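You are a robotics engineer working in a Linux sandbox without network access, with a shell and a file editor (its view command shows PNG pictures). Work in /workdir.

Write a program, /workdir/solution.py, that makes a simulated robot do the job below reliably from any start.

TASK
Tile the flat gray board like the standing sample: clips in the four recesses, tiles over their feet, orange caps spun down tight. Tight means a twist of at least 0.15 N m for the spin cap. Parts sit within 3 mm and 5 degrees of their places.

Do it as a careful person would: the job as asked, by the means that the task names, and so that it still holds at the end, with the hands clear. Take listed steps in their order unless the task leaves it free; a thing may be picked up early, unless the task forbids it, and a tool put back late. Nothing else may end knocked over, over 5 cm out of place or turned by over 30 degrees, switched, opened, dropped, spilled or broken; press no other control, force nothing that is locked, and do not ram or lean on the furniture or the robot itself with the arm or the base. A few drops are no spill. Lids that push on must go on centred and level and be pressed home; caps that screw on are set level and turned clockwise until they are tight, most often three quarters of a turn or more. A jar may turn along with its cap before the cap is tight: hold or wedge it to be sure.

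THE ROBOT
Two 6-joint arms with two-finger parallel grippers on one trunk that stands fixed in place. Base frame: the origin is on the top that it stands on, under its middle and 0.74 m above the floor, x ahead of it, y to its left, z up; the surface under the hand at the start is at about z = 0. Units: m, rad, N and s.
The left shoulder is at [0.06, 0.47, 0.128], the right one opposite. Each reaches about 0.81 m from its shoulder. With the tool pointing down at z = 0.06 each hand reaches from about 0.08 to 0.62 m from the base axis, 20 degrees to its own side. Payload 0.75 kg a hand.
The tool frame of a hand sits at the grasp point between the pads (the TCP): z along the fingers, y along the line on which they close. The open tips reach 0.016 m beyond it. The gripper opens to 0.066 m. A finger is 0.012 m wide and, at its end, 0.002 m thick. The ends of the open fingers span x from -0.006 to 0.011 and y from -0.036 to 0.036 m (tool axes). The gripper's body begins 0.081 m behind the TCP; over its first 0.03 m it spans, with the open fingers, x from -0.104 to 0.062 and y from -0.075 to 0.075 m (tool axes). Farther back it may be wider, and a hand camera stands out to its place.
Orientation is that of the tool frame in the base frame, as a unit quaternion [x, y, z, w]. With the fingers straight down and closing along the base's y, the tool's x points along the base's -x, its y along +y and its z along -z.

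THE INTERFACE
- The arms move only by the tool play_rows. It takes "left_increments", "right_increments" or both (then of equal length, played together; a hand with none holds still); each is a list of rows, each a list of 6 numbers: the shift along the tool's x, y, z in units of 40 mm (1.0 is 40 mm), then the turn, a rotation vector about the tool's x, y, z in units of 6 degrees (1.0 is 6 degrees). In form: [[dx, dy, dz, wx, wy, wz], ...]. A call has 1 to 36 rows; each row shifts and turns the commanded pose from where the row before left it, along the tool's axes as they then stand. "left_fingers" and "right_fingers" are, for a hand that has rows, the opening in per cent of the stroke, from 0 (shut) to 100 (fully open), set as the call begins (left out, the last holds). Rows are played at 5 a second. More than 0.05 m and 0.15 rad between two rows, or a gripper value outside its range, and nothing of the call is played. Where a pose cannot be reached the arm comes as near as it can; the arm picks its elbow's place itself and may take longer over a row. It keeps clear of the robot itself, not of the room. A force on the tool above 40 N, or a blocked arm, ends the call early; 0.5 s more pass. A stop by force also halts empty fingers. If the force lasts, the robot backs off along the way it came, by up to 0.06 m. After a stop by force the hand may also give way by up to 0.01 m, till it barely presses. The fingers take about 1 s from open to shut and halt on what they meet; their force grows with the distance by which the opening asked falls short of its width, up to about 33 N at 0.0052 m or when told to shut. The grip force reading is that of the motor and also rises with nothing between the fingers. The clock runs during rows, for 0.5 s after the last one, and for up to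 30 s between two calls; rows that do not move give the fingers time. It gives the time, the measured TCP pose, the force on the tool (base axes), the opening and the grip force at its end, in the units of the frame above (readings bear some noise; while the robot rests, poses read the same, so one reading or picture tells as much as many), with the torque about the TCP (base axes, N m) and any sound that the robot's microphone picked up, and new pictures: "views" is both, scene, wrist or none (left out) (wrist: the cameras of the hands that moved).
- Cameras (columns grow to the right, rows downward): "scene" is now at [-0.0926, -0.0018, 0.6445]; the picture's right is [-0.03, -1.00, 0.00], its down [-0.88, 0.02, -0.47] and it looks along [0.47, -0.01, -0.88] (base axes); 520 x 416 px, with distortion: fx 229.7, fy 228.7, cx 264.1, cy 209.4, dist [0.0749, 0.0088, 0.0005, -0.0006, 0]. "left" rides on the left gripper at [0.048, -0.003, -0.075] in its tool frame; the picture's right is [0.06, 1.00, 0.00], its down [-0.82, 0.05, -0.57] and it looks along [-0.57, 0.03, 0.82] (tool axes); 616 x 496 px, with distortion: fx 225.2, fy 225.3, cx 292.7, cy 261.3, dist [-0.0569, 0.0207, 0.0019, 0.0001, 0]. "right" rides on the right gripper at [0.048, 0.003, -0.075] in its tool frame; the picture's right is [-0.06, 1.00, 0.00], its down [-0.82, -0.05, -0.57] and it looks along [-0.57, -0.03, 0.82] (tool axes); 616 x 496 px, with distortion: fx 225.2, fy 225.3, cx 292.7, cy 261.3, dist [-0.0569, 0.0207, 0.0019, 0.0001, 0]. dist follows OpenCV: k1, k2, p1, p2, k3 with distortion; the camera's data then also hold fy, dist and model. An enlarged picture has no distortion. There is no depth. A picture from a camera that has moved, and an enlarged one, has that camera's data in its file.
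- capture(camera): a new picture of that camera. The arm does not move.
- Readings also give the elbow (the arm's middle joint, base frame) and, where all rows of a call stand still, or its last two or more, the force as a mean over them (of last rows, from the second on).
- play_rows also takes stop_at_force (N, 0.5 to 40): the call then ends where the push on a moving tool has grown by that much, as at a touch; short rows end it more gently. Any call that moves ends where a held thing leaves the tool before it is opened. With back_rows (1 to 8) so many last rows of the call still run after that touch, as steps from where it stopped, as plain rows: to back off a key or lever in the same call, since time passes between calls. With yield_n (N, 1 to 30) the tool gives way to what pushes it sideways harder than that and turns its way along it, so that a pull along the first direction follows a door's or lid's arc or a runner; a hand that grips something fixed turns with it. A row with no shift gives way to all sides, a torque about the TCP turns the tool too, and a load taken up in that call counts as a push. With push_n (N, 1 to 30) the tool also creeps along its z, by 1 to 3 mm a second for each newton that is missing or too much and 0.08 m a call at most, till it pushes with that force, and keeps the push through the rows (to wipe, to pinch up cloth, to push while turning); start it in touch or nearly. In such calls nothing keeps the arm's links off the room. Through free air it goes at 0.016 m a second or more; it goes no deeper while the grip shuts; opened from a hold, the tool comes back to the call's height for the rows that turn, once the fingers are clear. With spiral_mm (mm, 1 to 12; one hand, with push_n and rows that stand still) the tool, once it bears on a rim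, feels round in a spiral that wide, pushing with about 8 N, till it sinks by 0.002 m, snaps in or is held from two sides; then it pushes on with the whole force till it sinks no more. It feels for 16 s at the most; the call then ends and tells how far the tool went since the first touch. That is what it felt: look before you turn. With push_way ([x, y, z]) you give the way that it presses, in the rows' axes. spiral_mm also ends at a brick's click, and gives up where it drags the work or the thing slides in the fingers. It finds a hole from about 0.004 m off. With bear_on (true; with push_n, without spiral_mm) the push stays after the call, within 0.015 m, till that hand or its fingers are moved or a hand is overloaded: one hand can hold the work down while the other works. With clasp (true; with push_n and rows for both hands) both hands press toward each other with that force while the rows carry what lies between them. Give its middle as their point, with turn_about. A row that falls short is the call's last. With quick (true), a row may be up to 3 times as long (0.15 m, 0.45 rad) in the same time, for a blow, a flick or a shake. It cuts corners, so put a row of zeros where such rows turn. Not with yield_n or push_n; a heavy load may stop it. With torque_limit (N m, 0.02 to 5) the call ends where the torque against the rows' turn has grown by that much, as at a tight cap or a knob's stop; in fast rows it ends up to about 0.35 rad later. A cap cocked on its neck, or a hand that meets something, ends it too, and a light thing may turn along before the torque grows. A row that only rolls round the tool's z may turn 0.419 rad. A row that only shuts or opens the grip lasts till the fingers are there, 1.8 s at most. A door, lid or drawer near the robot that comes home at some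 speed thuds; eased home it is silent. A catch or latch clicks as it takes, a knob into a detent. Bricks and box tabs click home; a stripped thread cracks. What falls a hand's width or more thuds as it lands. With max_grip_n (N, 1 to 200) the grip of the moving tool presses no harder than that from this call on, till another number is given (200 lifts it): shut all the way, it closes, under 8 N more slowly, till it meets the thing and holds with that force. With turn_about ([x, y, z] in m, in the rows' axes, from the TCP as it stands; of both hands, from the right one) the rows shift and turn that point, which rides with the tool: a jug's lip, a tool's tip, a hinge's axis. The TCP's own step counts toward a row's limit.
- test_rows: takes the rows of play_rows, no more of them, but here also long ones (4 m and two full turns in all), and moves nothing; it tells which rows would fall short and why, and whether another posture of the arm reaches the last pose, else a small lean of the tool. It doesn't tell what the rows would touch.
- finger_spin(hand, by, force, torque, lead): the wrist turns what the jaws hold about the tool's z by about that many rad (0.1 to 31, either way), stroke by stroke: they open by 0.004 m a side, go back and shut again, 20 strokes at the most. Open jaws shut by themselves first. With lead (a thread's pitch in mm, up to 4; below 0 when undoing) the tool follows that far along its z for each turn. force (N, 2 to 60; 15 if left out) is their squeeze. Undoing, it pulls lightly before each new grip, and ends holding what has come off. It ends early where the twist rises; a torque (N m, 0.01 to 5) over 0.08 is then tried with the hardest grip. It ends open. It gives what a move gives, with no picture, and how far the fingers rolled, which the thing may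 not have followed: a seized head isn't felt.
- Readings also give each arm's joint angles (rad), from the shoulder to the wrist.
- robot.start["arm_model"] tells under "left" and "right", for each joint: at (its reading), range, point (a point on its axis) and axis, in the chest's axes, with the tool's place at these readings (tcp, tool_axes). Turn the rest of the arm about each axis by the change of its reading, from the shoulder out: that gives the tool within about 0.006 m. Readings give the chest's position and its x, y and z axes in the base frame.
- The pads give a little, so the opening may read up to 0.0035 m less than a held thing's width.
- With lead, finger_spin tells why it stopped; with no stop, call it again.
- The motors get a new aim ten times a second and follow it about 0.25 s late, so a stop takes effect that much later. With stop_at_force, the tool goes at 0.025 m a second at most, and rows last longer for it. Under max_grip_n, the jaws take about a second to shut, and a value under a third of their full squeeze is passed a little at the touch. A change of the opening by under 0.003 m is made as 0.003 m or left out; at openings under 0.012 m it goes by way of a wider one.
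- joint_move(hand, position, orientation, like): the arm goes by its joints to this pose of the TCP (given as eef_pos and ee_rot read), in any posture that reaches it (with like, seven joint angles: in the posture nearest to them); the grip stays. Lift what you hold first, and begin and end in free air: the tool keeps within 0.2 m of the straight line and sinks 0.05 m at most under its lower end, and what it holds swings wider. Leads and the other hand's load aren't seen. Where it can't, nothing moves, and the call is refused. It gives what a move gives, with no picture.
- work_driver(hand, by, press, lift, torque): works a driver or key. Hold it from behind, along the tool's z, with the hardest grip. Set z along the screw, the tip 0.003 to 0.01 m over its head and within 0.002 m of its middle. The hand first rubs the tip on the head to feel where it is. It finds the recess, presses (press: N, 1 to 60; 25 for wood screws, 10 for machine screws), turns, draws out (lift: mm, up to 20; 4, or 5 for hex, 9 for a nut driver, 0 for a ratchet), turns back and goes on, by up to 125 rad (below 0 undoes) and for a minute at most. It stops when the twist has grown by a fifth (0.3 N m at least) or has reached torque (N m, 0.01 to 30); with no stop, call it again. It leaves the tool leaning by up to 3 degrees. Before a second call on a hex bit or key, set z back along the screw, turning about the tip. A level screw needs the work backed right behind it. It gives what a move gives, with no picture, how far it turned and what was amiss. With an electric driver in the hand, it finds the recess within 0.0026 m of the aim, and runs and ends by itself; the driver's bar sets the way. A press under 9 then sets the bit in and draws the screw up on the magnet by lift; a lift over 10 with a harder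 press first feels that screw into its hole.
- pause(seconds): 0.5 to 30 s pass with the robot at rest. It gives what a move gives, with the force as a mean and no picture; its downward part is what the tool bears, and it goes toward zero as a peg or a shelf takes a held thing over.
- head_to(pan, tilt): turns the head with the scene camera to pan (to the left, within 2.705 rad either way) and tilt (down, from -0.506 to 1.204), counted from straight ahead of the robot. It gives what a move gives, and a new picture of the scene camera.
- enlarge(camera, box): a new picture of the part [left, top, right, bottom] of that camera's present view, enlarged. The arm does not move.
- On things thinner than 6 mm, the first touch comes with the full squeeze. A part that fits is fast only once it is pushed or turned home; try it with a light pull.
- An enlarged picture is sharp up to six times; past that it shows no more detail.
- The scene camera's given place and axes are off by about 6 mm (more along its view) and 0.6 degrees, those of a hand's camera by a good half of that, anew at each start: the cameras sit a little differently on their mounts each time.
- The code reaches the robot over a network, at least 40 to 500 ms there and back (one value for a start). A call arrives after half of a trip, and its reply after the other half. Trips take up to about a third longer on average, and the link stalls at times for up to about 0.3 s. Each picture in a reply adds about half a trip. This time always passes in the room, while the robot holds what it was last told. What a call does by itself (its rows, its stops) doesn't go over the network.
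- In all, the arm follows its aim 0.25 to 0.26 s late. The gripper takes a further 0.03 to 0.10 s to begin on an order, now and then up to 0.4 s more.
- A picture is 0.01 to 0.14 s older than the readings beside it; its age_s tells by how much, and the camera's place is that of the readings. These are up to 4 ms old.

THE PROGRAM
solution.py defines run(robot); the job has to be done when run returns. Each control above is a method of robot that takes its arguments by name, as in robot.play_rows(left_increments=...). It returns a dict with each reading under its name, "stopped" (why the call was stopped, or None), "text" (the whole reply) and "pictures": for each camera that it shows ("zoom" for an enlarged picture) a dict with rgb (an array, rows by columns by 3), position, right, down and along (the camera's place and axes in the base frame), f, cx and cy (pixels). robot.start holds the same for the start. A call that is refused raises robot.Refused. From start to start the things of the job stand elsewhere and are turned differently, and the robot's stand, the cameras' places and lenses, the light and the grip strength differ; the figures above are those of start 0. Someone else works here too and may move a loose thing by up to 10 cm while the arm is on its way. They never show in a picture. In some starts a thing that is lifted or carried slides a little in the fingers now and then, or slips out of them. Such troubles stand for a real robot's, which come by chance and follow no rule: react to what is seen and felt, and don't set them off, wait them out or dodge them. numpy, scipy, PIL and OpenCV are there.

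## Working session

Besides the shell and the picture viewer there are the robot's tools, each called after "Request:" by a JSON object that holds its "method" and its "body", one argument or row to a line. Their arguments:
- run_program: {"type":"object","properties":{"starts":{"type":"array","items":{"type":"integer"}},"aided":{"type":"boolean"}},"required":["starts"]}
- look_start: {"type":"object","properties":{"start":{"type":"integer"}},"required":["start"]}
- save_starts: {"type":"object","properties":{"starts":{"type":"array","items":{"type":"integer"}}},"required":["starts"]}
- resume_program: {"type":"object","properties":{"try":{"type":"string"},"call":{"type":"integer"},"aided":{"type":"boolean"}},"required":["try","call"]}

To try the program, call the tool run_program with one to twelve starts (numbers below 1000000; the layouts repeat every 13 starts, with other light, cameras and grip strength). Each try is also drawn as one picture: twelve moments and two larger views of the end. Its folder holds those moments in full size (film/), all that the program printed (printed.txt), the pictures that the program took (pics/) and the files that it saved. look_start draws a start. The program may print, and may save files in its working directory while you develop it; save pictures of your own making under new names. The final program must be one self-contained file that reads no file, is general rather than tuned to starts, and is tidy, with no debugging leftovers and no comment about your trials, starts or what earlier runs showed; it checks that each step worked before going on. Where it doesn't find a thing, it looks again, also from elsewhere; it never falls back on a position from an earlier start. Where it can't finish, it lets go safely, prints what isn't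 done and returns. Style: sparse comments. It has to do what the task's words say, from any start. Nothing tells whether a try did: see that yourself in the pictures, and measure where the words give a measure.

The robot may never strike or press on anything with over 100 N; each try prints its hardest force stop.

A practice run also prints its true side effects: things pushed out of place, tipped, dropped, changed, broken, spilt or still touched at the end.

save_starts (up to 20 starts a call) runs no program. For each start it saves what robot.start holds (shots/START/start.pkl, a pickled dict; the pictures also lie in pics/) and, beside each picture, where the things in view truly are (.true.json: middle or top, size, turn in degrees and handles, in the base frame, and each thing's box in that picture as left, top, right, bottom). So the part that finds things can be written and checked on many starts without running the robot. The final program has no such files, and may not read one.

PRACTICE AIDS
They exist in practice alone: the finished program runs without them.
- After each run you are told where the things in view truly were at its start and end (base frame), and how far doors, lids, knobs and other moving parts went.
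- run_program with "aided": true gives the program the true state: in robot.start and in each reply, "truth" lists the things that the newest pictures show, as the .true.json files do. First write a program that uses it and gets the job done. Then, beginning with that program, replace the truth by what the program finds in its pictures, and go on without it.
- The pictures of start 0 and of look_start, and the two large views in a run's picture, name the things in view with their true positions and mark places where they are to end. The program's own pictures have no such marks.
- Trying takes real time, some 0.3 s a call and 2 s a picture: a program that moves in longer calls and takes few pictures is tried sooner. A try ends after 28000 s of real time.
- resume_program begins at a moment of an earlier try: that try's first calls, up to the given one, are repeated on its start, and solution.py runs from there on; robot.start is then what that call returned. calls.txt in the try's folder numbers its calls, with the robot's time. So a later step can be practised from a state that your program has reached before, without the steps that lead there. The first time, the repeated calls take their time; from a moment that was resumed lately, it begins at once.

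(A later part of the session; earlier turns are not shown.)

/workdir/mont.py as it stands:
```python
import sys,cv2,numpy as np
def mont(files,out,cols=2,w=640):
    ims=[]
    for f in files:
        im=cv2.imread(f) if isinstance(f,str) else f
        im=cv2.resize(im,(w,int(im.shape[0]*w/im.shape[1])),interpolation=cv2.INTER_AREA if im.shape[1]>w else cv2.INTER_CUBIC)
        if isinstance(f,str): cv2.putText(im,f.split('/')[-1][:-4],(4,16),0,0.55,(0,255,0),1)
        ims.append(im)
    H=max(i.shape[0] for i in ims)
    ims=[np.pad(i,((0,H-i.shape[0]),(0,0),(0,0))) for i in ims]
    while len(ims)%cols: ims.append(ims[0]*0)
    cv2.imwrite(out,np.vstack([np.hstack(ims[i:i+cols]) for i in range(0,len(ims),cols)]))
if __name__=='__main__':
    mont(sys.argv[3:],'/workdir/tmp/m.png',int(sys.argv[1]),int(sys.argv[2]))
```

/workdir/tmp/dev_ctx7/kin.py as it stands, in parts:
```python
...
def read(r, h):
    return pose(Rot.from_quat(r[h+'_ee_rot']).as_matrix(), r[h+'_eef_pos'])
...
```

Request:
{"method": "run_program", "body": {
  "starts": [186,5003,20417,77120,133331,250008,388889,471212,600053,712345,845670,999001]
}}

```text
start 186: the program ran to its end; ended at 1083 s after 698 calls; force stops 0; side effects: none; picture: runs/056_start186/film.png
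truly, at the start (base frame, m): red half tile middle [0.31, -0.385, 0.005], turned 55.0 degrees; yellow half tile middle [0.151, -0.086, 0.005], turned 20.0 degrees; white long tile middle [0.09, 0.239, 0.005], turned -39.0 degrees; white long tile middle [0.464, 0.471, 0.005], turned -93.0 degrees; leveling clip middle [0.37, -0.067, 0.022], turned -113.0 degrees; leveling clip middle [0.155, -0.186, 0.022], turned 56.0 degrees; leveling clip middle [0.276, -0.076, 0.022], turned -41.0 degrees; leveling clip middle [0.091, -0.325, 0.022], turned 124.0 degrees; spin cap middle [0.525, -0.337, 0.013], turned -38.0 degrees; spin cap middle [0.386, -0.267, 0.013], turned -156.0 degrees; spin cap middle [0.466, -0.02, 0.013], turned -52.0 degrees; spin cap middle [0.568, -0.176, 0.013], turned 45.0 degrees; green half tile middle [0.255, -0.215, 0.005], turned 0.0 degrees; grey long tile middle [0.325, 0.41, 0.005], turned -90.0 degrees
truly, at the end (base frame, m): red half tile middle [0.32, 0.161, 0.021], turned 90.0 degrees; yellow half tile middle [0.32, 0.04, 0.021], turned 90.0 degrees; white long tile middle [0.382, 0.1, 0.021], turned -90.0 degrees; white long tile middle [0.257, 0.101, 0.021], turned 90.0 degrees; leveling clip middle [0.289, 0.17, 0.035], turned -93.0 degrees; leveling clip middle [0.35, 0.03, 0.035], turned 87.0 degrees; leveling clip middle [0.351, 0.171, 0.035], turned -91.0 degrees; leveling clip middle [0.289, 0.03, 0.035], turned -92.0 degrees; spin cap middle [0.35, 0.03, 0.039], turned -167.0 degrees; spin cap middle [0.289, 0.03, 0.039], turned -92.0 degrees; spin cap middle [0.351, 0.171, 0.039], turned -72.0 degrees; spin cap middle [0.289, 0.17, 0.039], turned 84.0 degrees; grey long tile middle [0.325, 0.41, 0.005], turned -90.0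 degrees; green half tile middle [0.255, -0.215, 0.005], turned 0.0 degrees
The caps bore twists of 0.30, 0.30, 0.30, 0.29 N m.

start 5003: the program ran to its end; ended at 1102 s after 681 calls; force stops 0; side effects: none; picture: runs/056_start5003/film.png
truly, at the start (base frame, m): red half tile middle [0.174, -0.62, 0.005], turned 171.0 degrees; yellow half tile middle [0.326, -0.278, 0.005], turned 3.0 degrees; white long tile middle [0.13, 0.2, 0.005], turned -32.0 degrees; white long tile middle [0.465, 0.225, 0.005], turned -106.0 degrees; leveling clip middle [0.54, -0.452, 0.022], turned -129.0 degrees; leveling clip middle [0.408, -0.593, 0.022], turned 38.0 degrees; leveling clip middle [0.078, -0.308, 0.022], turned 114.0 degrees; leveling clip middle [0.055, -0.244, 0.022], turned 77.0 degrees; spin cap middle [0.461, -0.208, 0.013], turned 175.0 degrees; spin cap middle [0.432, -0.508, 0.013], turned 49.0 degrees; spin cap middle [0.499, -0.339, 0.013], turned 138.0 degrees; spin cap middle [0.361, -0.522, 0.013], turned 147.0 degrees; green half tile middle [0.255, -0.415, 0.005], turned 0.0 degrees; grey long tile middle [0.325, 0.21, 0.005], turned -90.0 degrees
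truly, at the end (base frame, m): red half tile middle [0.32, -0.039, 0.021], turned 90.0 degrees; yellow half tile middle [0.319, -0.161, 0.021], turned 90.0 degrees; white long tile middle [0.257, -0.099, 0.021], turned -89.0 degrees; white long tile middle [0.381, -0.1, 0.021], turned -90.0 degrees; leveling clip middle [0.289, -0.03, 0.035], turned -93.0 degrees; leveling clip middle [0.35, -0.171, 0.035], turned 88.0 degrees; leveling clip middle [0.289, -0.17, 0.035], turned 87.0 degrees; leveling clip middle [0.35, -0.03, 0.035], turned 87.0 degrees; spin cap middle [0.289, -0.03, 0.039], turned 49.0 degrees; spin cap middle [0.289, -0.17, 0.039], turned 86.0 degrees; spin cap middle [0.35, -0.171, 0.039], turned -169.0 degrees; spin cap middle [0.35, -0.03, 0.039], turned -160.0 degrees; green half tile middle [0.255, -0.415, 0.005], turned 0.0 degrees; grey long tile middle [0.325, 0.21, 0.005], turned -90.0 degrees
The caps bore twists of 0.31, 0.35, 0.32, 0.32 N m.

start 20417: the program ran to its end; ended at 1046 s after 642 calls; force stops 0; side effects: none; picture: runs/056_start20417/film.png
truly, at the start (base frame, m): red half tile middle [0.28, -0.43, 0.005], turned -162.0 degrees; yellow half tile middle [0.271, -0.208, 0.005], turned 59.0 degrees; white long tile middle [0.049, 0.227, 0.005], turned -47.0 degrees; white long tile middle [0.506, 0.225, 0.005], turned 7.0 degrees; leveling clip middle [0.457, 0.031, 0.022], turned -59.0 degrees; leveling clip middle [0.493, -0.442, 0.022], turned 169.0 degrees; leveling clip middle [0.54, -0.353, 0.022], turned -164.0 degrees; leveling clip middle [0.465, -0.141, 0.022], turned 35.0 degrees; spin cap middle [0.456, 0.11, 0.013], turned -51.0 degrees; spin cap middle [0.131, -0.059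, 0.013], turned -137.0 degrees; spin cap middle [0.66, -0.375, 0.013], turned -176.0 degrees; spin cap middle [0.474, -0.268, 0.013], turned 95.0 degrees; green half tile middle [0.255, -0.315, 0.005], turned 0.0 degrees; grey long tile middle [0.325, 0.31, 0.005], turned -90.0 degrees
truly, at the end (base frame, m): red half tile middle [0.32, 0.061, 0.021], turned 91.0 degrees; yellow half tile middle [0.319, -0.061, 0.021], turned 89.0 degrees; white long tile middle [0.382, 0.0, 0.021], turned -91.0 degrees; white long tile middle [0.258, 0.0, 0.021], turned 90.0 degrees; leveling clip middle [0.35, 0.07, 0.035], turned -90.0 degrees; leveling clip middle [0.35, -0.07, 0.035], turned -93.0 degrees; leveling clip middle [0.289, 0.07, 0.035], turned -94.0 degrees; leveling clip middle [0.289, -0.07, 0.035], turned 87.0 degrees; spin cap middle [0.289, 0.07, 0.039], turned 64.0 degrees; spin cap middle [0.35, 0.07, 0.039], turned -132.0 degrees; spin cap middle [0.35, -0.07, 0.039], turned -154.0 degrees; spin cap middle [0.289, -0.07, 0.039], turned 114.0 degrees; grey long tile middle [0.325, 0.31, 0.005], turned -90.0 degrees; green half tile middle [0.255, -0.315, 0.005], turned 0.0 degrees
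The caps bore twists of 0.30, 0.29, 0.29, 0.33 N m.

start 77120: the program ran to its end; ended at 1179 s after 704 calls; force stops 0; side effects: none; picture: runs/056_start77120/film.png
truly, at the start (base frame, m): red half tile middle [0.31, -0.385, 0.005], turned 55.0 degrees; yellow half tile middle [0.151, -0.086, 0.005], turned 20.0 degrees; white long tile middle [0.09, 0.239, 0.005], turned -39.0 degrees; white long tile middle [0.464, 0.471, 0.005], turned -93.0 degrees; leveling clip middle [0.37, -0.067, 0.022], turned -113.0 degrees; leveling clip middle [0.155, -0.186, 0.022], turned 56.0 degrees; leveling clip middle [0.276, -0.076, 0.022], turned -41.0 degrees; leveling clip middle [0.091, -0.325, 0.022], turned 124.0 degrees; spin cap middle [0.525, -0.337, 0.013], turned -38.0 degrees; spin cap middle [0.386, -0.267, 0.013], turned -156.0 degrees; spin cap middle [0.466, -0.02, 0.013], turned -52.0 degrees; spin cap middle [0.568, -0.176, 0.013], turned 45.0 degrees; green half tile middle [0.255, -0.215, 0.005], turned 0.0 degrees; grey long tile middle [0.325, 0.41, 0.005], turned -90.0 degrees
truly, at the end (base frame, m): red half tile middle [0.32, 0.161, 0.021], turned 89.0 degrees; yellow half tile middle [0.32, 0.039, 0.021], turned 90.0 degrees; white long tile middle [0.382, 0.1, 0.021], turned -90.0 degrees; white long tile middle [0.258, 0.101, 0.021], turned 90.0 degrees; leveling clip middle [0.289, 0.17, 0.035], turned -93.0 degrees; leveling clip middle [0.351, 0.03, 0.035], turned 87.0 degrees; leveling clip middle [0.351, 0.17, 0.035], turned -92.0 degrees; leveling clip middle [0.289, 0.031, 0.035], turned -92.0 degrees; spin cap middle [0.289, 0.031, 0.039], turned 45.0 degrees; spin cap middle [0.351, 0.03,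 0.039], turned 56.0 degrees; spin cap middle [0.351, 0.17, 0.039], turned -65.0 degrees; spin cap middle [0.289, 0.17, 0.039], turned 103.0 degrees; grey long tile middle [0.325, 0.41, 0.005], turned -90.0 degrees; green half tile middle [0.255, -0.215, 0.005], turned 0.0 degrees
The caps bore twists of 0.32, 0.31, 0.30, 0.31 N m.

start 133331: the program ran to its end; ended at 1147 s after 752 calls; force stops 0; side effects: none; picture: runs/056_start133331/film.png
truly, at the start (base frame, m): red half tile middle [0.459, -0.479, 0.005], turned 93.0 degrees; yellow half tile middle [0.299, -0.293, 0.005], turned -18.0 degrees; white long tile middle [0.168, 0.152, 0.005], turned 91.0 degrees; white long tile middle [0.494, 0.208, 0.005], turned -114.0 degrees; leveling clip middle [0.179, -0.266, 0.022], turned 40.0 degrees; leveling clip middle [0.074, -0.293, 0.022], turned -167.0 degrees; leveling clip middle [0.329, -0.489, 0.022], turned -118.0 degrees; leveling clip middle [0.426, -0.57, 0.022], turned -86.0 degrees; spin cap middle [0.476, 0.005, 0.013], turned -16.0 degrees; spin cap middle [0.468, -0.29, 0.013], turned -28.0 degrees; spin cap middle [0.467, -0.172, 0.013], turned -179.0 degrees; spin cap middle [0.298, -0.62, 0.013], turned -140.0 degrees; grey long tile middle [0.325, 0.21, 0.005], turned -90.0 degrees; green half tile middle [0.255, -0.415, 0.005], turned 0.0 degrees
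truly, at the end (base frame, m): red half tile middle [0.32, -0.038, 0.021], turned 90.0 degrees; yellow half tile middle [0.319, -0.16, 0.021], turned 89.0 degrees; white long tile middle [0.382, -0.1, 0.021], turned 89.0 degrees; white long tile middle [0.258, -0.1, 0.021], turned -90.0 degrees; leveling clip middle [0.35, -0.031, 0.035], turned 88.0 degrees; leveling clip middle [0.289, -0.17, 0.035], turned -93.0 degrees; leveling clip middle [0.29, -0.029, 0.035], turned -91.0 degrees; leveling clip middle [0.35, -0.171, 0.035], turned 90.0 degrees; spin cap middle [0.29, -0.029, 0.039], turned -53.0 degrees; spin cap middle [0.289, -0.17, 0.039], turned 52.0 degrees; spin cap middle [0.35, -0.171, 0.039], turned 54.0 degrees; spin cap middle [0.35, -0.031, 0.039], turned -59.0 degrees; green half tile middle [0.255, -0.415, 0.005], turned 0.0 degrees; grey long tile middle [0.325, 0.21, 0.005], turned -90.0 degrees
Setback: a white tile has crept out under its caps.
The caps bore twists of 0.30, 0.31, 0.37, 0.33 N m.

start 250008: the program ran to its end; ended at 1360 s after 700 calls; force stops 0; side effects: none; picture: runs/056_start250008/film.png
truly, at the start (base frame, m): red half tile middle [0.337, -0.486, 0.005], turned 1.0 degrees; yellow half tile middle [0.16, -0.263, 0.005], turned -17.0 degrees; white long tile middle [0.108, 0.257, 0.005], turned -17.0 degrees; white long tile middle [0.528, 0.323, 0.005], turned -35.0 degrees; leveling clip middle [0.191, 0.109, 0.022], turned -177.0 degrees; leveling clip middle [0.399, -0.147, 0.022], turned -174.0 degrees; leveling clip middle [0.122, -0.058, 0.022], turned -81.0 degrees; leveling clip middle [0.331, -0.578, 0.022], turned -35.0 degrees; spin cap middle [0.356, -0.263, 0.013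], turned 161.0 degrees; spin cap middle [0.531, -0.475, 0.013], turned -27.0 degrees; spin cap middle [0.513, -0.276, 0.013], turned -14.0 degrees; spin cap middle [0.555, -0.385, 0.013], turned -126.0 degrees; green half tile middle [0.205, -0.365, 0.005], turned 0.0 degrees; grey long tile middle [0.275, 0.26, 0.005], turned -90.0 degrees
truly, at the end (base frame, m): red half tile middle [0.27, 0.01, 0.021], turned -91.0 degrees; yellow half tile middle [0.27, -0.111, 0.021], turned 90.0 degrees; white long tile middle [0.208, -0.05, 0.021], turned -90.0 degrees; white long tile middle [0.332, -0.051, 0.021], turned -91.0 degrees; leveling clip middle [0.238, -0.12, 0.035], turned -91.0 degrees; leveling clip middle [0.3, -0.121, 0.035], turned 89.0 degrees; leveling clip middle [0.301, 0.021, 0.035], turned -90.0 degrees; leveling clip middle [0.239, 0.02, 0.035], turned 86.0 degrees; spin cap middle [0.301, 0.021, 0.039], turned -122.0 degrees; spin cap middle [0.238, -0.12, 0.039], turned 28.0 degrees; spin cap middle [0.239, 0.02, 0.039], turned 115.0 degrees; spin cap middle [0.3, -0.121, 0.039], turned -63.0 degrees; green half tile middle [0.205, -0.365, 0.005], turned 0.0 degrees; grey long tile middle [0.275, 0.26, 0.005], turned -90.0 degrees
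The caps bore twists of 0.30, 0.29, 0.29, 0.34 N m.

start 388889: the program ran to its end; ended at 1201 s after 701 calls; force stops 0; side effects: none; picture: runs/056_start388889/film.png
truly, at the start (base frame, m): red half tile middle [0.28, -0.43, 0.005], turned -162.0 degrees; yellow half tile middle [0.271, -0.208, 0.005], turned 59.0 degrees; white long tile middle [0.049, 0.227, 0.005], turned -47.0 degrees; white long tile middle [0.506, 0.225, 0.005], turned 7.0 degrees; leveling clip middle [0.457, 0.031, 0.022], turned -59.0 degrees; leveling clip middle [0.493, -0.442, 0.022], turned 169.0 degrees; leveling clip middle [0.54, -0.353, 0.022], turned -164.0 degrees; leveling clip middle [0.465, -0.141, 0.022], turned 35.0 degrees; spin cap middle [0.456, 0.11, 0.013], turned -51.0 degrees; spin cap middle [0.131, -0.059, 0.013], turned -137.0 degrees; spin cap middle [0.66, -0.375, 0.013], turned -176.0 degrees; spin cap middle [0.474, -0.268, 0.013], turned 95.0 degrees; green half tile middle [0.255, -0.315, 0.005], turned 0.0 degrees; grey long tile middle [0.325, 0.31, 0.005], turned -90.0 degrees
truly, at the end (base frame, m): red half tile middle [0.32, 0.061, 0.021], turned 90.0 degrees; yellow half tile middle [0.319, -0.06, 0.021], turned 89.0 degrees; white long tile middle [0.381, 0.0, 0.021], turned -91.0 degrees; white long tile middle [0.258, 0.001, 0.021], turned 90.0 degrees; leveling clip middle [0.35, 0.071, 0.035], turned -91.0 degrees; leveling clip middle [0.35, -0.071, 0.035], turned -91.0 degrees; leveling clip middle [0.289, 0.07, 0.035], turned -93.0 degrees; leveling clip middle [0.288, -0.07, 0.035], turned 90.0 degrees; spin cap middle [0.289, 0.07, 0.039], turned -135.0 degrees; spin cap middle [0.35, 0.071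, 0.039], turned -122.0 degrees; spin cap middle [0.35, -0.071, 0.039], turned -147.0 degrees; spin cap middle [0.288, -0.07, 0.039], turned 114.0 degrees; grey long tile middle [0.325, 0.31, 0.005], turned -90.0 degrees; green half tile middle [0.255, -0.315, 0.005], turned 0.0 degrees
Setback: a cap part is no longer in its place.
The caps bore twists of 0.30, 0.34, 0.31, 0.31 N m.

start 471212: the program ran to its end; ended at 1375 s after 748 calls; force stops 0; side effects: none; picture: runs/056_start471212/film.png
truly, at the start (base frame, m): red half tile middle [0.376, -0.382, 0.005], turned -105.0 degrees; yellow half tile middle [0.202, -0.225, 0.005], turned 10.0 degrees; white long tile middle [0.114, 0.221, 0.005], turned -115.0 degrees; white long tile middle [0.521, 0.301, 0.005], turned -118.0 degrees; leveling clip middle [0.373, -0.153, 0.022], turned -91.0 degrees; leveling clip middle [0.463, -0.083, 0.022], turned 103.0 degrees; leveling clip middle [0.317, -0.199, 0.022], turned 124.0 degrees; leveling clip middle [0.41, -0.199, 0.022], turned 118.0 degrees; spin cap middle [0.563, -0.229, 0.013], turned -165.0 degrees; spin cap middle [0.183, -0.034, 0.013], turned -14.0 degrees; spin cap middle [0.42, -0.262, 0.013], turned 47.0 degrees; spin cap middle [0.456, -0.481, 0.013], turned 101.0 degrees; grey long tile middle [0.325, 0.31, 0.005], turned -90.0 degrees; green half tile middle [0.255, -0.315, 0.005], turned 0.0 degrees
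truly, at the end (base frame, m): red half tile middle [0.32, 0.061, 0.021], turned 89.0 degrees; yellow half tile middle [0.319, -0.061, 0.021], turned 89.0 degrees; white long tile middle [0.382, 0.0, 0.021], turned -91.0 degrees; white long tile middle [0.258, 0.0, 0.021], turned -90.0 degrees; leveling clip middle [0.35, 0.071, 0.035], turned -91.0 degrees; leveling clip middle [0.289, -0.071, 0.035], turned 89.0 degrees; leveling clip middle [0.289, 0.07, 0.035], turned 86.0 degrees; leveling clip middle [0.35, -0.071, 0.035], turned 90.0 degrees; spin cap middle [0.289, 0.07, 0.039], turned -169.0 degrees; spin cap middle [0.35, 0.071, 0.039], turned -89.0 degrees; spin cap middle [0.289, -0.071, 0.039], turned 70.0 degrees; spin cap middle [0.35, -0.071, 0.039], turned 140.0 degrees; green half tile middle [0.255, -0.315, 0.005], turned 0.0 degrees; grey long tile middle [0.325, 0.31, 0.005], turned -90.0 degrees
Setback: stopped in row 4 (right hand): the held thing left the tool; the commanded pose is now the measured one.
Setback: stopped in row 5 (left hand): the held thing left the tool; the commanded pose is now the measured one.
The caps bore twists of 0.30, 0.29, 0.30, 0.29 N m.

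start 600053: the program ran to its end; ended at 995 s after 653 calls; force stops 0; side effects: none; picture: runs/056_start600053/film.png
truly, at the start (base frame, m): red half tile middle [0.274, -0.429, 0.005], turned -179.0 degrees; yellow half tile middle [0.234, -0.219, 0.005], turned -7.0 degrees; white long tile middle [0.086, 0.243, 0.005], turned 119.0 degrees; white long tile middle [0.534, 0.35, 0.005], turned 158.0 degrees; leveling clip middle [0.18, -0.068, 0.022], turned -139.0 degrees; leveling clip middle [0.397, -0.179, 0.022], turned 136.0 degrees; leveling clip middle [0.346, -0.243, 0.022], turned 3.0 degrees; leveling clip middle [0.561, -0.264, 0.022], turned 160.0 degrees; spin cap middle [0.401, -0.412, 0.013], turned 122.0 degrees; spin cap middle [0.46, -0.118, 0.013], turned -19.0 degrees; spin cap middle [0.474, -0.178, 0.013], turned 99.0 degrees; spin cap middle [0.556, -0.358, 0.013], turned -110.0 degrees; green half tile middle [0.255, -0.315, 0.005], turned 0.0 degrees; grey long tile middle [0.325, 0.31, 0.005], turned -90.0 degrees
truly, at the end (base frame, m): red half tile middle [0.32, 0.06, 0.021], turned 88.0 degrees; yellow half tile middle [0.319, -0.06, 0.021], turned 89.0 degrees; white long tile middle [0.257, 0.001, 0.021], turned 90.0 degrees; white long tile middle [0.381, 0.0, 0.021], turned 89.0 degrees; leveling clip middle [0.351, 0.07, 0.035], turned -93.0 degrees; leveling clip middle [0.288, -0.07, 0.035], turned -90.0 degrees; leveling clip middle [0.289, 0.07, 0.035], turned 87.0 degrees; leveling clip middle [0.35, -0.071, 0.035], turned -90.0 degrees; spin cap middle [0.351, 0.07, 0.039], turned -14.0 degrees; spin cap middle [0.289, 0.07, 0.039], turned 21.0 degrees; spin cap middle [0.35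, -0.071, 0.039], turned 32.0 degrees; spin cap middle [0.288, -0.07, 0.039], turned -86.0 degrees; green half tile middle [0.255, -0.315, 0.005], turned 0.0 degrees; grey long tile middle [0.325, 0.31, 0.005], turned -90.0 degrees
The caps bore twists of 0.30, 0.31, 0.29, 0.29 N m.

start 712345: the program ran to its end; ended at 1499 s after 884 calls; force stops 0; side effects: none; picture: runs/056_start712345/film.png
truly, at the start (base frame, m): red half tile middle [0.254, -0.539, 0.005], turned 152.0 degrees; yellow half tile middle [0.156, -0.249, 0.005], turned -42.0 degrees; white long tile middle [0.151, 0.18, 0.005], turned -179.0 degrees; white long tile middle [0.511, 0.231, 0.005], turned -176.0 degrees; leveling clip middle [0.465, -0.056, 0.022], turned -141.0 degrees; leveling clip middle [0.52, -0.422, 0.022], turned -23.0 degrees; leveling clip middle [0.378, -0.509, 0.022], turned 113.0 degrees; leveling clip middle [0.372, -0.44, 0.022], turned 164.0 degrees; spin cap middle [0.443, -0.347, 0.013], turned 0.0 degrees; spin cap middle [0.513, -0.619, 0.013], turned 49.0 degrees; spin cap middle [0.416, -0.263, 0.013], turned -141.0 degrees; spin cap middle [0.522, -0.327, 0.013], turned 174.0 degrees; green half tile middle [0.255, -0.415, 0.005], turned 0.0 degrees; grey long tile middle [0.325, 0.21, 0.005], turned -90.0 degrees
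truly, at the end (base frame, m): red half tile middle [0.319, -0.04, 0.021], turned 91.0 degrees; yellow half tile middle [0.321, -0.16, 0.021], turned -92.0 degrees; white long tile middle [0.258, -0.099, 0.021], turned 90.0 degrees; white long tile middle [0.381, -0.1, 0.021], turned 91.0 degrees; leveling clip middle [0.288, -0.171, 0.035], turned -90.0 degrees; leveling clip middle [0.289, -0.031, 0.035], turned 89.0 degrees; leveling clip middle [0.351, -0.17, 0.035], turned -93.0 degrees; leveling clip middle [0.35, -0.029, 0.035], turned -90.0 degrees; spin cap middle [0.35, -0.029, 0.039], turned 34.0 degrees; spin cap middle [0.288, -0.171, 0.039], turned 122.0 degrees; spin cap middle [0.351, -0.17, 0.039], turned 133.0 degrees; spin cap middle [0.289, -0.031, 0.039], turned 117.0 degrees; green half tile middle [0.255, -0.415, 0.005], turned 0.0 degrees; grey long tile middle [0.325, 0.21, 0.005], turned -90.0 degrees
Setback: a white tile has crept out under its caps.
Setback: a cap part is not to be seen on its stem.
The caps bore twists of 0.35, 0.31, 0.31, 0.31 N m.

start 845670: the program ran to its end; ended at 1189 s after 623 calls; force stops 0; side effects: none; picture: runs/056_start845670/film.png
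truly, at the start (base frame, m): red half tile middle [0.28, -0.43, 0.005], turned -162.0 degrees; yellow half tile middle [0.271, -0.208, 0.005], turned 59.0 degrees; white long tile middle [0.049, 0.227, 0.005], turned -47.0 degrees; white long tile middle [0.506, 0.225, 0.005], turned 7.0 degrees; leveling clip middle [0.457, 0.031, 0.022], turned -59.0 degrees; leveling clip middle [0.493, -0.442, 0.022], turned 169.0 degrees; leveling clip middle [0.54, -0.353, 0.022], turned -164.0 degrees; leveling clip middle [0.465, -0.141, 0.022], turned 35.0 degrees; spin cap middle [0.456, 0.11, 0.013], turned -51.0 degrees; spin cap middle [0.131, -0.059, 0.013], turned -137.0 degrees; spin cap middle [0.66, -0.375, 0.013], turned -176.0 degrees; spin cap middle [0.474, -0.268, 0.013], turned 95.0 degrees; green half tile middle [0.255, -0.315, 0.005], turned 0.0 degrees; grey long tile middle [0.325, 0.31, 0.005], turned -90.0 degrees
truly, at the end (base frame, m): red half tile middle [0.32, 0.061, 0.021], turned 90.0 degrees; yellow half tile middle [0.319, -0.061, 0.021], turned 89.0 degrees; white long tile middle [0.382, 0.0, 0.021], turned -91.0 degrees; white long tile middle [0.258, 0.0, 0.021], turned 89.0 degrees; leveling clip middle [0.351, 0.07, 0.035], turned -93.0 degrees; leveling clip middle [0.35, -0.071, 0.035], turned -92.0 degrees; leveling clip middle [0.289, 0.07, 0.035], turned -94.0 degrees; leveling clip middle [0.289, -0.071, 0.035], turned 89.0 degrees; spin cap middle [0.289, 0.07, 0.039], turned 55.0 degrees; spin cap middle [0.351, 0.07, 0.039], turned -128.0 degrees; spin cap middle [0.35, -0.071, 0.039], turned -154.0 degrees; spin cap middle [0.289, -0.071, 0.039], turned 110.0 degrees; green half tile middle [0.255, -0.315, 0.005],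 turned 0.0 degrees; grey long tile middle [0.325, 0.31, 0.005], turned -90.0 degrees
The caps bore twists of 0.31, 0.30, 0.29, 0.31 N m.

start 999001: the program ran to its end; ended at 1054 s after 667 calls; force stops 0; side effects: none; picture: runs/056_start999001/film.png
truly, at the start (base frame, m): red half tile middle [0.458, -0.479, 0.005], turned 93.0 degrees; yellow half tile middle [0.299, -0.293, 0.005], turned -18.0 degrees; white long tile middle [0.168, 0.152, 0.005], turned 91.0 degrees; white long tile middle [0.494, 0.208, 0.005], turned -114.0 degrees; leveling clip middle [0.179, -0.266, 0.022], turned 40.0 degrees; leveling clip middle [0.074, -0.293, 0.022], turned -167.0 degrees; leveling clip middle [0.329, -0.489, 0.022], turned -118.0 degrees; leveling clip middle [0.426, -0.57, 0.022], turned -86.0 degrees; spin cap middle [0.476, 0.005, 0.013], turned -16.0 degrees; spin cap middle [0.468, -0.29, 0.013], turned -28.0 degrees; spin cap middle [0.467, -0.172, 0.013], turned -179.0 degrees; spin cap middle [0.298, -0.62, 0.013], turned -140.0 degrees; green half tile middle [0.255, -0.415, 0.005], turned 0.0 degrees; grey long tile middle [0.325, 0.21, 0.005], turned -90.0 degrees
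truly, at the end (base frame, m): red half tile middle [0.319, -0.039, 0.021], turned 90.0 degrees; yellow half tile middle [0.32, -0.161, 0.021], turned 89.0 degrees; white long tile middle [0.381, -0.099, 0.021], turned 90.0 degrees; white long tile middle [0.258, -0.099, 0.021], turned -90.0 degrees; leveling clip middle [0.35, -0.031, 0.035], turned 90.0 degrees; leveling clip middle [0.289, -0.17, 0.035], turned -93.0 degrees; leveling clip middle [0.289, -0.03, 0.035], turned -93.0 degrees; leveling clip middle [0.35, -0.171, 0.035], turned 88.0 degrees; spin cap middle [0.289, -0.03, 0.039], turned -71.0 degrees; spin cap middle [0.289, -0.17, 0.039], turned 72.0 degrees; spin cap middle [0.35, -0.171, 0.039], turned 14.0 degrees; spin cap middle [0.35, -0.031, 0.039], turned -45.0 degrees; green half tile middle [0.255, -0.415, 0.005], turned 0.0 degrees; grey long tile middle [0.325, 0.21, 0.005], turned -90.0 degrees
The caps bore twists of 0.32, 0.33, 0.31, 0.32 N m.
```

```bash
cd /workdir && python3 - <<'EOF'
import re
s=open('tmp/end055.py').read()
new='''D = {
186: ((.32,.1), [(.32,.161,90),(.32,.04,90),(.382,.1,-90),(.257,.101,90),(.289,.17,-93),(.35,.03,87),(.351,.171,-91),(.289,.03,-92)]),
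5003: ((.32,-.1), [(.32,-.039,90),(.319,-.161,90),(.257,-.099,-89),(.381,-.1,-90),(.289,-.03,-93),(.35,-.171,88),(.289,-.17,87),(.35,-.03,87)]),
20417: ((.32,0), [(.32,.061,91),(.319,-.061,89),(.382,0,-91),(.258,0,90),(.35,.07,-90),(.35,-.07,-93),(.289,.07,-94),(.289,-.07,87)]),
77120: ((.32,.1), [(.32,.161,89),(.32,.039,90),(.382,.1,-90),(.258,.101,90),(.289,.17,-93),(.351,.03,87),(.351,.17,-92),(.289,.031,-92)]),
133331: ((.32,-.1), [(.32,-.038,90),(.319,-.16,89),(.382,-.1,89),(.258,-.1,-90),(.35,-.031,88),(.289,-.17,-93),(.29,-.029,-91),(.35,-.171,90)]),
250008: ((.27,-.05), [(.27,.01,-91),(.27,-.111,90),(.208,-.05,-90),(.332,-.051,-91),(.238,-.12,-91),(.3,-.121,89),(.301,.021,-90),(.239,.02,86)]),
388889: ((.32,0), [(.32,.061,90),(.319,-.06,89),(.381,0,-91),(.258,.001,90),(.35,.071,-91),(.35,-.071,-91),(.289,.07,-93),(.288,-.07,90)]),
471212: ((.32,0), [(.32,.061,89),(.319,-.061,89),(.382,0,-91),(.258,0,-90),(.35,.071,-91),(.289,-.071,89),(.289,.07,86),(.35,-.071,90)]),
600053: ((.32,0), [(.32,.06,88),(.319,-.06,89),(.257,.001,90),(.381,0,89),(.351,.07,-93),(.288,-.07,-90),(.289,.07,87),(.35,-.071,-90)]),
712345: ((.32,-.1), [(.319,-.04,91),(.321,-.16,-92),(.258,-.099,90),(.381,-.1,91),(.288,-.171,-90),(.289,-.031,89),(.351,-.17,-93),(.35,-.029,-90)]),
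845670: ((.32,0), [(.32,.061,90),(.319,-.061,89),(.382,0,-91),(.258,0,89),(.351,.07,-93),(.35,-.071,-92),(.289,.07,-94),(.289,-.071,89)]),
999001: ((.32,-.1), [(.319,-.039,90),(.32,-.161,89),(.381,-.099,90),(.258,-.099,-90),(.35,-.031,90),(.289,-.17,-93),(.289,-.03,-93),(.35,-.171,88)]),
}
'''
exec(re.sub(r'D = \{.*?\n\}\n',new,s,flags=re.S))
EOF
python3 - <<'EOF'
L=[l.split() for l in open('/workdir/runs/056_start712345/calls.txt')]
s=''
for l in L[430:]:
    s+={'play_rows':'p','enlarge':'E','joint_move':'J','head_to':'H'}.get(l[3],'?')
import textwrap
for k in range(0,len(s),100): print(431+k,s[k:k+100])
EOF
ls runs/056_start712345/pics/*.png | wc -l;  for s in runs/056_start*; do ls $s/pics/*zoom*.png | tail -1; done > tmp/last.txt; python3 mont.py 4 380 $(cat tmp/last.txt)
```

```text
186 tiles 1.4 mm 0 deg; clips 1.0 mm 3 deg; distinct places 8
5003 tiles 1.4 mm 1 deg; clips 1.4 mm 3 deg; distinct places 8
20417 tiles 1.0 mm 1 deg; clips 1.0 mm 4 deg; distinct places 8
77120 tiles 1.0 mm 1 deg; clips 1.0 mm 3 deg; distinct places 8
133331 tiles 1.4 mm 1 deg; clips 1.4 mm 3 deg; distinct places 8
250008 tiles 1.0 mm 1 deg; clips 1.4 mm 4 deg; distinct places 8
388889 tiles 1.4 mm 1 deg; clips 1.4 mm 3 deg; distinct places 8
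471212 tiles 1.0 mm 1 deg; clips 1.4 mm 4 deg; distinct places 8
600053 tiles 1.4 mm 2 deg; clips 1.4 mm 3 deg; distinct places 8
712345 tiles 1.4 mm 2 deg; clips 1.4 mm 3 deg; distinct places 8
845670 tiles 1.0 mm 1 deg; clips 1.4 mm 4 deg; distinct places 8
999001 tiles 1.4 mm 1 deg; clips 1.4 mm 3 deg; distinct places 8
431 pppppppJppEpEppEppppppEpEpppppppppppEEppEpEpEppEpppppppppppppppppJppEpEEpEpEppppppppppEppEEppppppppp
531 pEppppppEpppppEppppppppppEpppppEpppppppppEpEpEppEpppppppppppJppEpEEpEpEpppppEppEEpppppppppppppEpppEE
631 EEEEEEpEpEpEpEpEpppEppEppppEEEEEEEEpEpEpEpEpEpEppppppEppEEppppppppppEppppppppEpppppEppppppEppppppppp
731 ppEpppppEpEppEppppppppppJppEpEEpEpEpppppEppEpppppEEEEEEEEpEpEpEpEpEppppEppEEpppppppppppppppppEpppppp
831 EpppppEppppppEppppppEppppppEppEppEppppppppppppJppEpEEE
223
```

View /workdir/tmp/m.png

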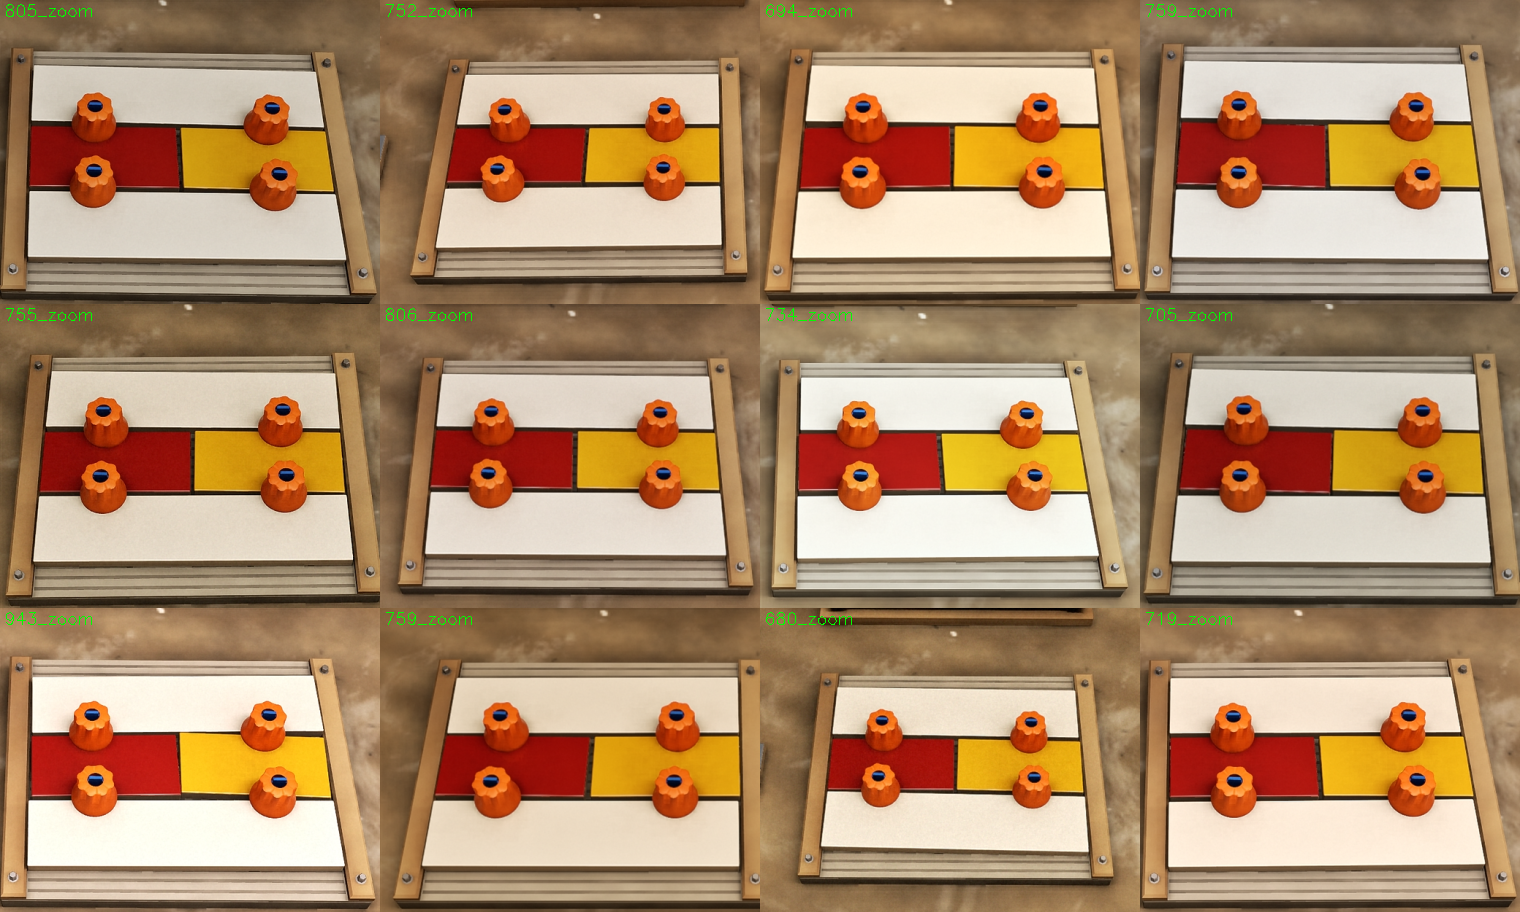

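```bash
cd /workdir && ls runs/056_start712345/pics/*.png | sed 's#.*/##' | awk -F_ '$1>640 && $1<740' | tr '\n' ' '; sed -n 606,662p runs/056_start712345/calls.txt | tr '\n' ';' | cut -c1-1600
```

```text
646_zoom.png 648_zoom.png 649_zoom.png 651_zoom.png 653_zoom.png 659_zoom.png 662_zoom.png 663_zoom.png 678_zoom.png 682_zoom.png 683_zoom.png 684_zoom.png 685_zoom.png 686_zoom.png 687_zoom.png 688_zoom.png 689_zoom.png 691_zoom.png 693_zoom.png 695_zoom.png 697_zoom.png 699_zoom.png 704_zoom.png 707_zoom.png 712_zoom.png 713_zoom.png 714_zoom.png 715_zoom.png 716_zoom.png 717_zoom.png 718_zoom.png 719_zoom.png 721_zoom.png 723_zoom.png 725_zoom.png 727_zoom.png 729_zoom.png 731_zoom.png 738_zoom.png 606 1035.2 s play_rows;607 1035.5 s enlarge;608 1039.3 s play_rows;609 1040.3 s play_rows;610 1040.6 s enlarge;611 1041.1 s enlarge;612 1043.1 s play_rows;613 1044.1 s play_rows;614 1045.3 s play_rows;615 1046.3 s play_rows;616 1047.3 s play_rows;617 1048.5 s play_rows;618 1049.5 s play_rows;619 1050.5 s play_rows;620 1051.5 s play_rows;621 1053.1 s play_rows;622 1054.5 s play_rows;623 1059.9 s play_rows;624 1061.5 s play_rows;625 1061.7 s enlarge;626 1063.4 s play_rows;627 1064.8 s play_rows;628 1071.2 s play_rows;629 1071.5 s enlarge;630 1071.9 s enlarge;631 1072.4 s enlarge;632 1072.8 s enlarge;633 1073.3 s enlarge;634 1073.7 s enlarge;635 1074.2 s enlarge;636 1074.6 s enlarge;637 1079.2 s play_rows;638 1079.5 s enlarge;639 1082.7 s play_rows;640 1083.0 s enlarge;641 1086.1 s play_rows;642 1086.4 s enlarge;643 1094.0 s play_rows;644 1094.3 s enlarge;645 1095.5 s play_rows;646 1095.8 s enlarge;647 1097.4 s play_rows;648 1099.0 s play_rows;649 1100.4 s play_rows;650 1100.7 s enlarge;651 1102.3 s play_rows;652 1109.6 s play_rows;653 1109.9 s enlarge;654 1112.2 s play_rows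;655 1114.5 s play_rows;656 1116.1 s play_rows;657 1119.3 s play_rows;658 1119.6 s enlarge;659 1120.0 s enlarge;660 1120.5 s enlarge;661 1120.9 s enlarge;662 1121.3 s enlarge;
```

```bash
cd /workdir/runs/056_start712345/pics && python3 - <<'EOF'
import os
P=sorted(f for f in os.listdir('.') if f.endswith('.png'))
ids=[648,649,651,653,659,662,663,678,691,693,695,697,699,704,707,721]
open('/workdir/tmp/l.txt','w').write(' '.join(os.path.abspath(f'{i}_zoom.png') for i in ids))
print([f[:3] for f in P if int(f[:3])>738])
EOF
cd /workdir && python3 mont.py 4 380 $(cat tmp/l.txt)
```

```text
['742', '743', '754', '763', '769', '777', '789', '795', '797', '800', '815', '817', '818', '820', '822', '828', '831', '837', '838', '839', '840', '841', '842', '843', '844', '846', '848', '850', '852', '854', '859', '863', '864', '882', '889', '895', '903', '910', '917', '920', '923', '939', '941', '942', '943']
```

View /workdir/tmp/m.png

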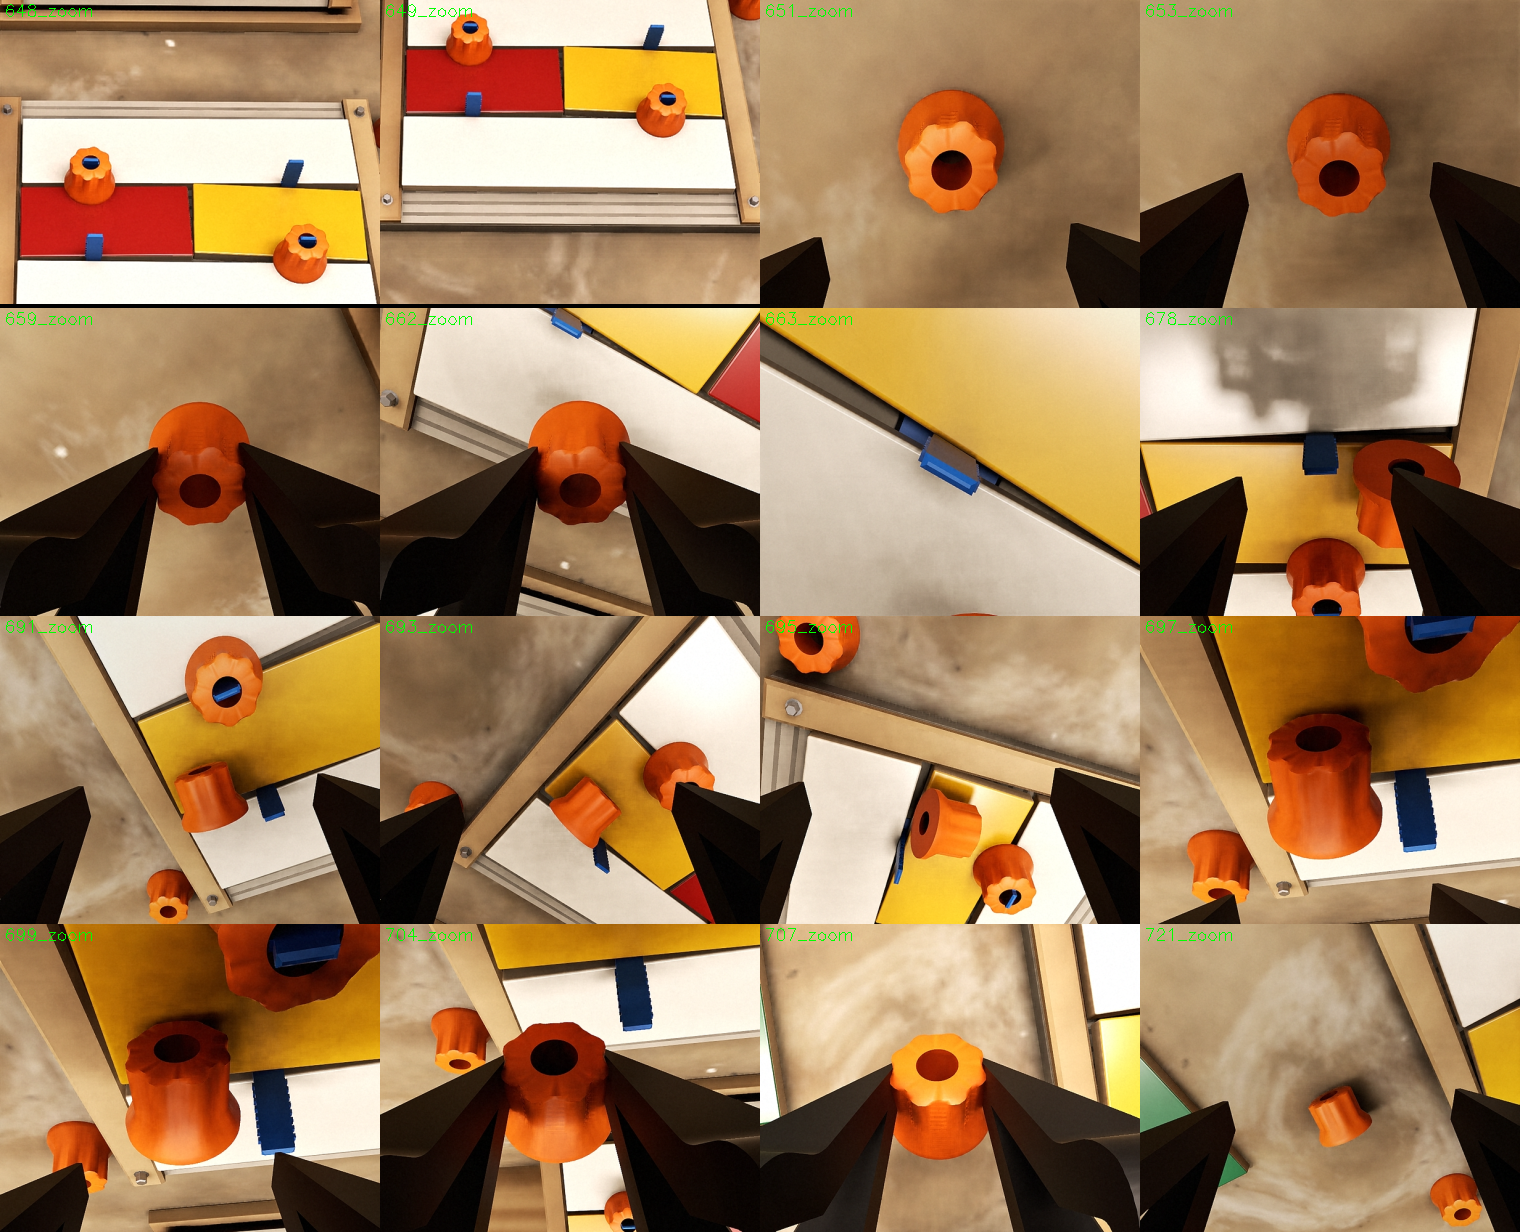

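```bash
cd /workdir && cp solution.py tmp/solution_final_055_056.py && cat > solution.py <<'EOF'
def show(tag, r):
    print(tag, {k: r[k] for k in r if k.startswith('right_') and 'joint' not in k and 'elbow' not in k})
    print(tag, {k: r[k] for k in r if k.startswith('left_') and ('pos' in k or 'width' in k)})
    t = r.get('truth')
    for o in (t if isinstance(t, list) else [t]):
        s = str(o)
        if ('cap' in s or 'clip' in s or 'white' in s):
            print('   ', s[:260])


def run(robot):
    print(robot.start['text'][:700])
    r = robot.capture(camera='right')
    show('before', r)
    robot.enlarge(camera='right', box=[180, 130, 420, 330])
    robot.enlarge(camera='scene', box=[240, 150, 350, 240])
EOF
```

```text
(no output)
```

Request:
{"method": "resume_program", "body": {
  "try": "056_start712345",
  "call": 620,
  "aided": true
}}

```text
start 712345: the program ran to its end; ended at 1053 s after 3 calls; force stops 0; side effects: tl cap3 is still touched; picture: runs/057_start712345/film.png
truly, at the start (base frame, m): red half tile middle [0.254, -0.539, 0.005], turned 152.0 degrees; yellow half tile middle [0.156, -0.249, 0.005], turned -42.0 degrees; white long tile middle [0.151, 0.18, 0.005], turned -179.0 degrees; white long tile middle [0.511, 0.231, 0.005], turned -176.0 degrees; leveling clip middle [0.465, -0.056, 0.022], turned -141.0 degrees; leveling clip middle [0.52, -0.422, 0.022], turned -23.0 degrees; leveling clip middle [0.378, -0.509, 0.022], turned 113.0 degrees; leveling clip middle [0.372, -0.44, 0.022], turned 164.0 degrees; spin cap middle [0.443, -0.347, 0.013], turned 0.0 degrees; spin cap middle [0.513, -0.619, 0.013], turned 49.0 degrees; spin cap middle [0.416, -0.263, 0.013], turned -141.0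 degrees; spin cap middle [0.522, -0.327, 0.013], turned 174.0 degrees; green half tile middle [0.255, -0.415, 0.005], turned 0.0 degrees; grey long tile middle [0.325, 0.21, 0.005], turned -90.0 degrees
truly, at the end (base frame, m): red half tile middle [0.321, -0.04, 0.021], turned 91.0 degrees; yellow half tile middle [0.321, -0.16, 0.021], turned -93.0 degrees; white long tile middle [0.259, -0.099, 0.021], turned 90.0 degrees; white long tile middle [0.382, -0.101, 0.021], turned 90.0 degrees; leveling clip middle [0.288, -0.171, 0.035], turned -91.0 degrees; leveling clip middle [0.29, -0.031, 0.035], turned 90.0 degrees; leveling clip middle [0.351, -0.171, 0.035], turned -91.0 degrees; leveling clip middle [0.351, -0.029, 0.035], turned -91.0 degrees; spin cap middle [0.351, -0.029, 0.039], turned 33.0 degrees; spin cap middle [0.288, -0.171, 0.039], turned 121.0 degrees; spin cap middle [0.416, -0.263, 0.013], turned -141.0 degrees; spin cap middle [0.349, -0.171, 0.053], turned -123.0 degrees; green half tile middle [0.255, -0.415, 0.005], turned 0.0 degrees; grey long tile middle [0.325, 0.21, 0.005], turned -90.0 degrees
t: 1051.5
left_eef_pos: [0.3057, 0.496, 0.2291]
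left_ee_rot: [-0.069, 0.998, 0.006, 0.01]
left_ft_force: [-0.2, 0.3, -0.1]
left_torque: [-0.01, 0.04, 0.03]
left_gripper_width: 0.066
left_grip_force: 0.0
left_joint angles: [-0.096, -0.384, 0.0, 1.953, -0.012, 1.552, 0.042]
left_elbow: [0.0031, 0.465, 0.4291]
right_eef_pos: [0.3498, -0.1749, 0.0703]
right_ee_rot: [-0.263, 0.965, 0.009, -0.022]
right_ft_force: [-2.3, -2.5, -1.3]
right_torque: [0.07, -0.12, 0.03]
right_gripper_width: 0.0256
right_grip_force: 24.3
right_joint angles: [0.777, 0.307, 0.0, 1.698, 0.04, 1.168, 0.227]
right_elbow: [0.1652, -0.3671, 0.396]
right joints allow a turn about the tool's z of: [2.793, -3.142]
chest position:
before {}
before {}
    {'name': 'white long tile', 'centre': [0.259, -0.099, 0.021], 'size': [0.24, 0.058, 0.01], 'yaw': 90.0, 'tilt': 0, 'foot_top_z': [0.016, 0.026]}
    {'name': 'white long tile', 'centre': [0.382, -0.101, 0.021], 'size': [0.24, 0.058, 0.01], 'yaw': 90.0, 'tilt': 0, 'foot_top_z': [0.016, 0.026]}
    {'name': 'leveling clip', 'centre': [0.288, -0.171, 0.035], 'size': [0.024, 0.036, 0.043], 'yaw': -91.0, 'tilt': 0, 'foot_top_z': [0.013, 0.056]}
    {'name': 'leveling clip', 'centre': [0.29, -0.031, 0.035], 'size': [0.024, 0.036, 0.043], 'yaw': 90.0, 'tilt': 0, 'foot_top_z': [0.013, 0.056]}
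    {'name': 'leveling clip', 'centre': [0.351, -0.171, 0.035], 'size': [0.024, 0.036, 0.043], 'yaw': -91.0, 'tilt': 0, 'foot_top_z': [0.013, 0.056]}
    {'name': 'leveling clip', 'centre': [0.351, -0.029, 0.035], 'size': [0.024, 0.036, 0.043], 'yaw': -91.0, 'tilt': 0, 'foot_top_z': [0.013, 0.056]}
    {'name': 'spin cap', 'centre': [0.351, -0.029, 0.039], 'size': [0.036, 0.036, 0.026], 'yaw': 33.0, 'tilt': 0, 'foot_top_z': [0.026, 0.052]}
    {'name': 'spin cap', 'centre': [0.288, -0.171, 0.039], 'size': [0.036, 0.036, 0.026], 'yaw': 121.0, 'tilt': 0, 'foot_top_z': [0.026, 0.052]}
    {'name': 'spin cap', 'centre': [0.416, -0.263, 0.013], 'size': [0.036, 0.036, 0.026], 'yaw': -141.0, 'tilt': 0, 'foot_top_z': [0.0, 0.026]}
    {'name': 'spin cap', 'centre': [0.349, -0.171, 0.053], 'size': [0.036, 0.036, 0.026], 'yaw': -123.0, 'tilt': 2, 'foot_top_z': [0.039, 0.067]}
```

```bash
cd /workdir && cp solution.py tmp/probe.py && cp tmp/solution_final_055_056.py solution.py && ls runs/057*/pics | tail
```

```text
676_right.json
676_right.png
677_zoom.json
677_zoom.png
678_zoom.json
678_zoom.png
```

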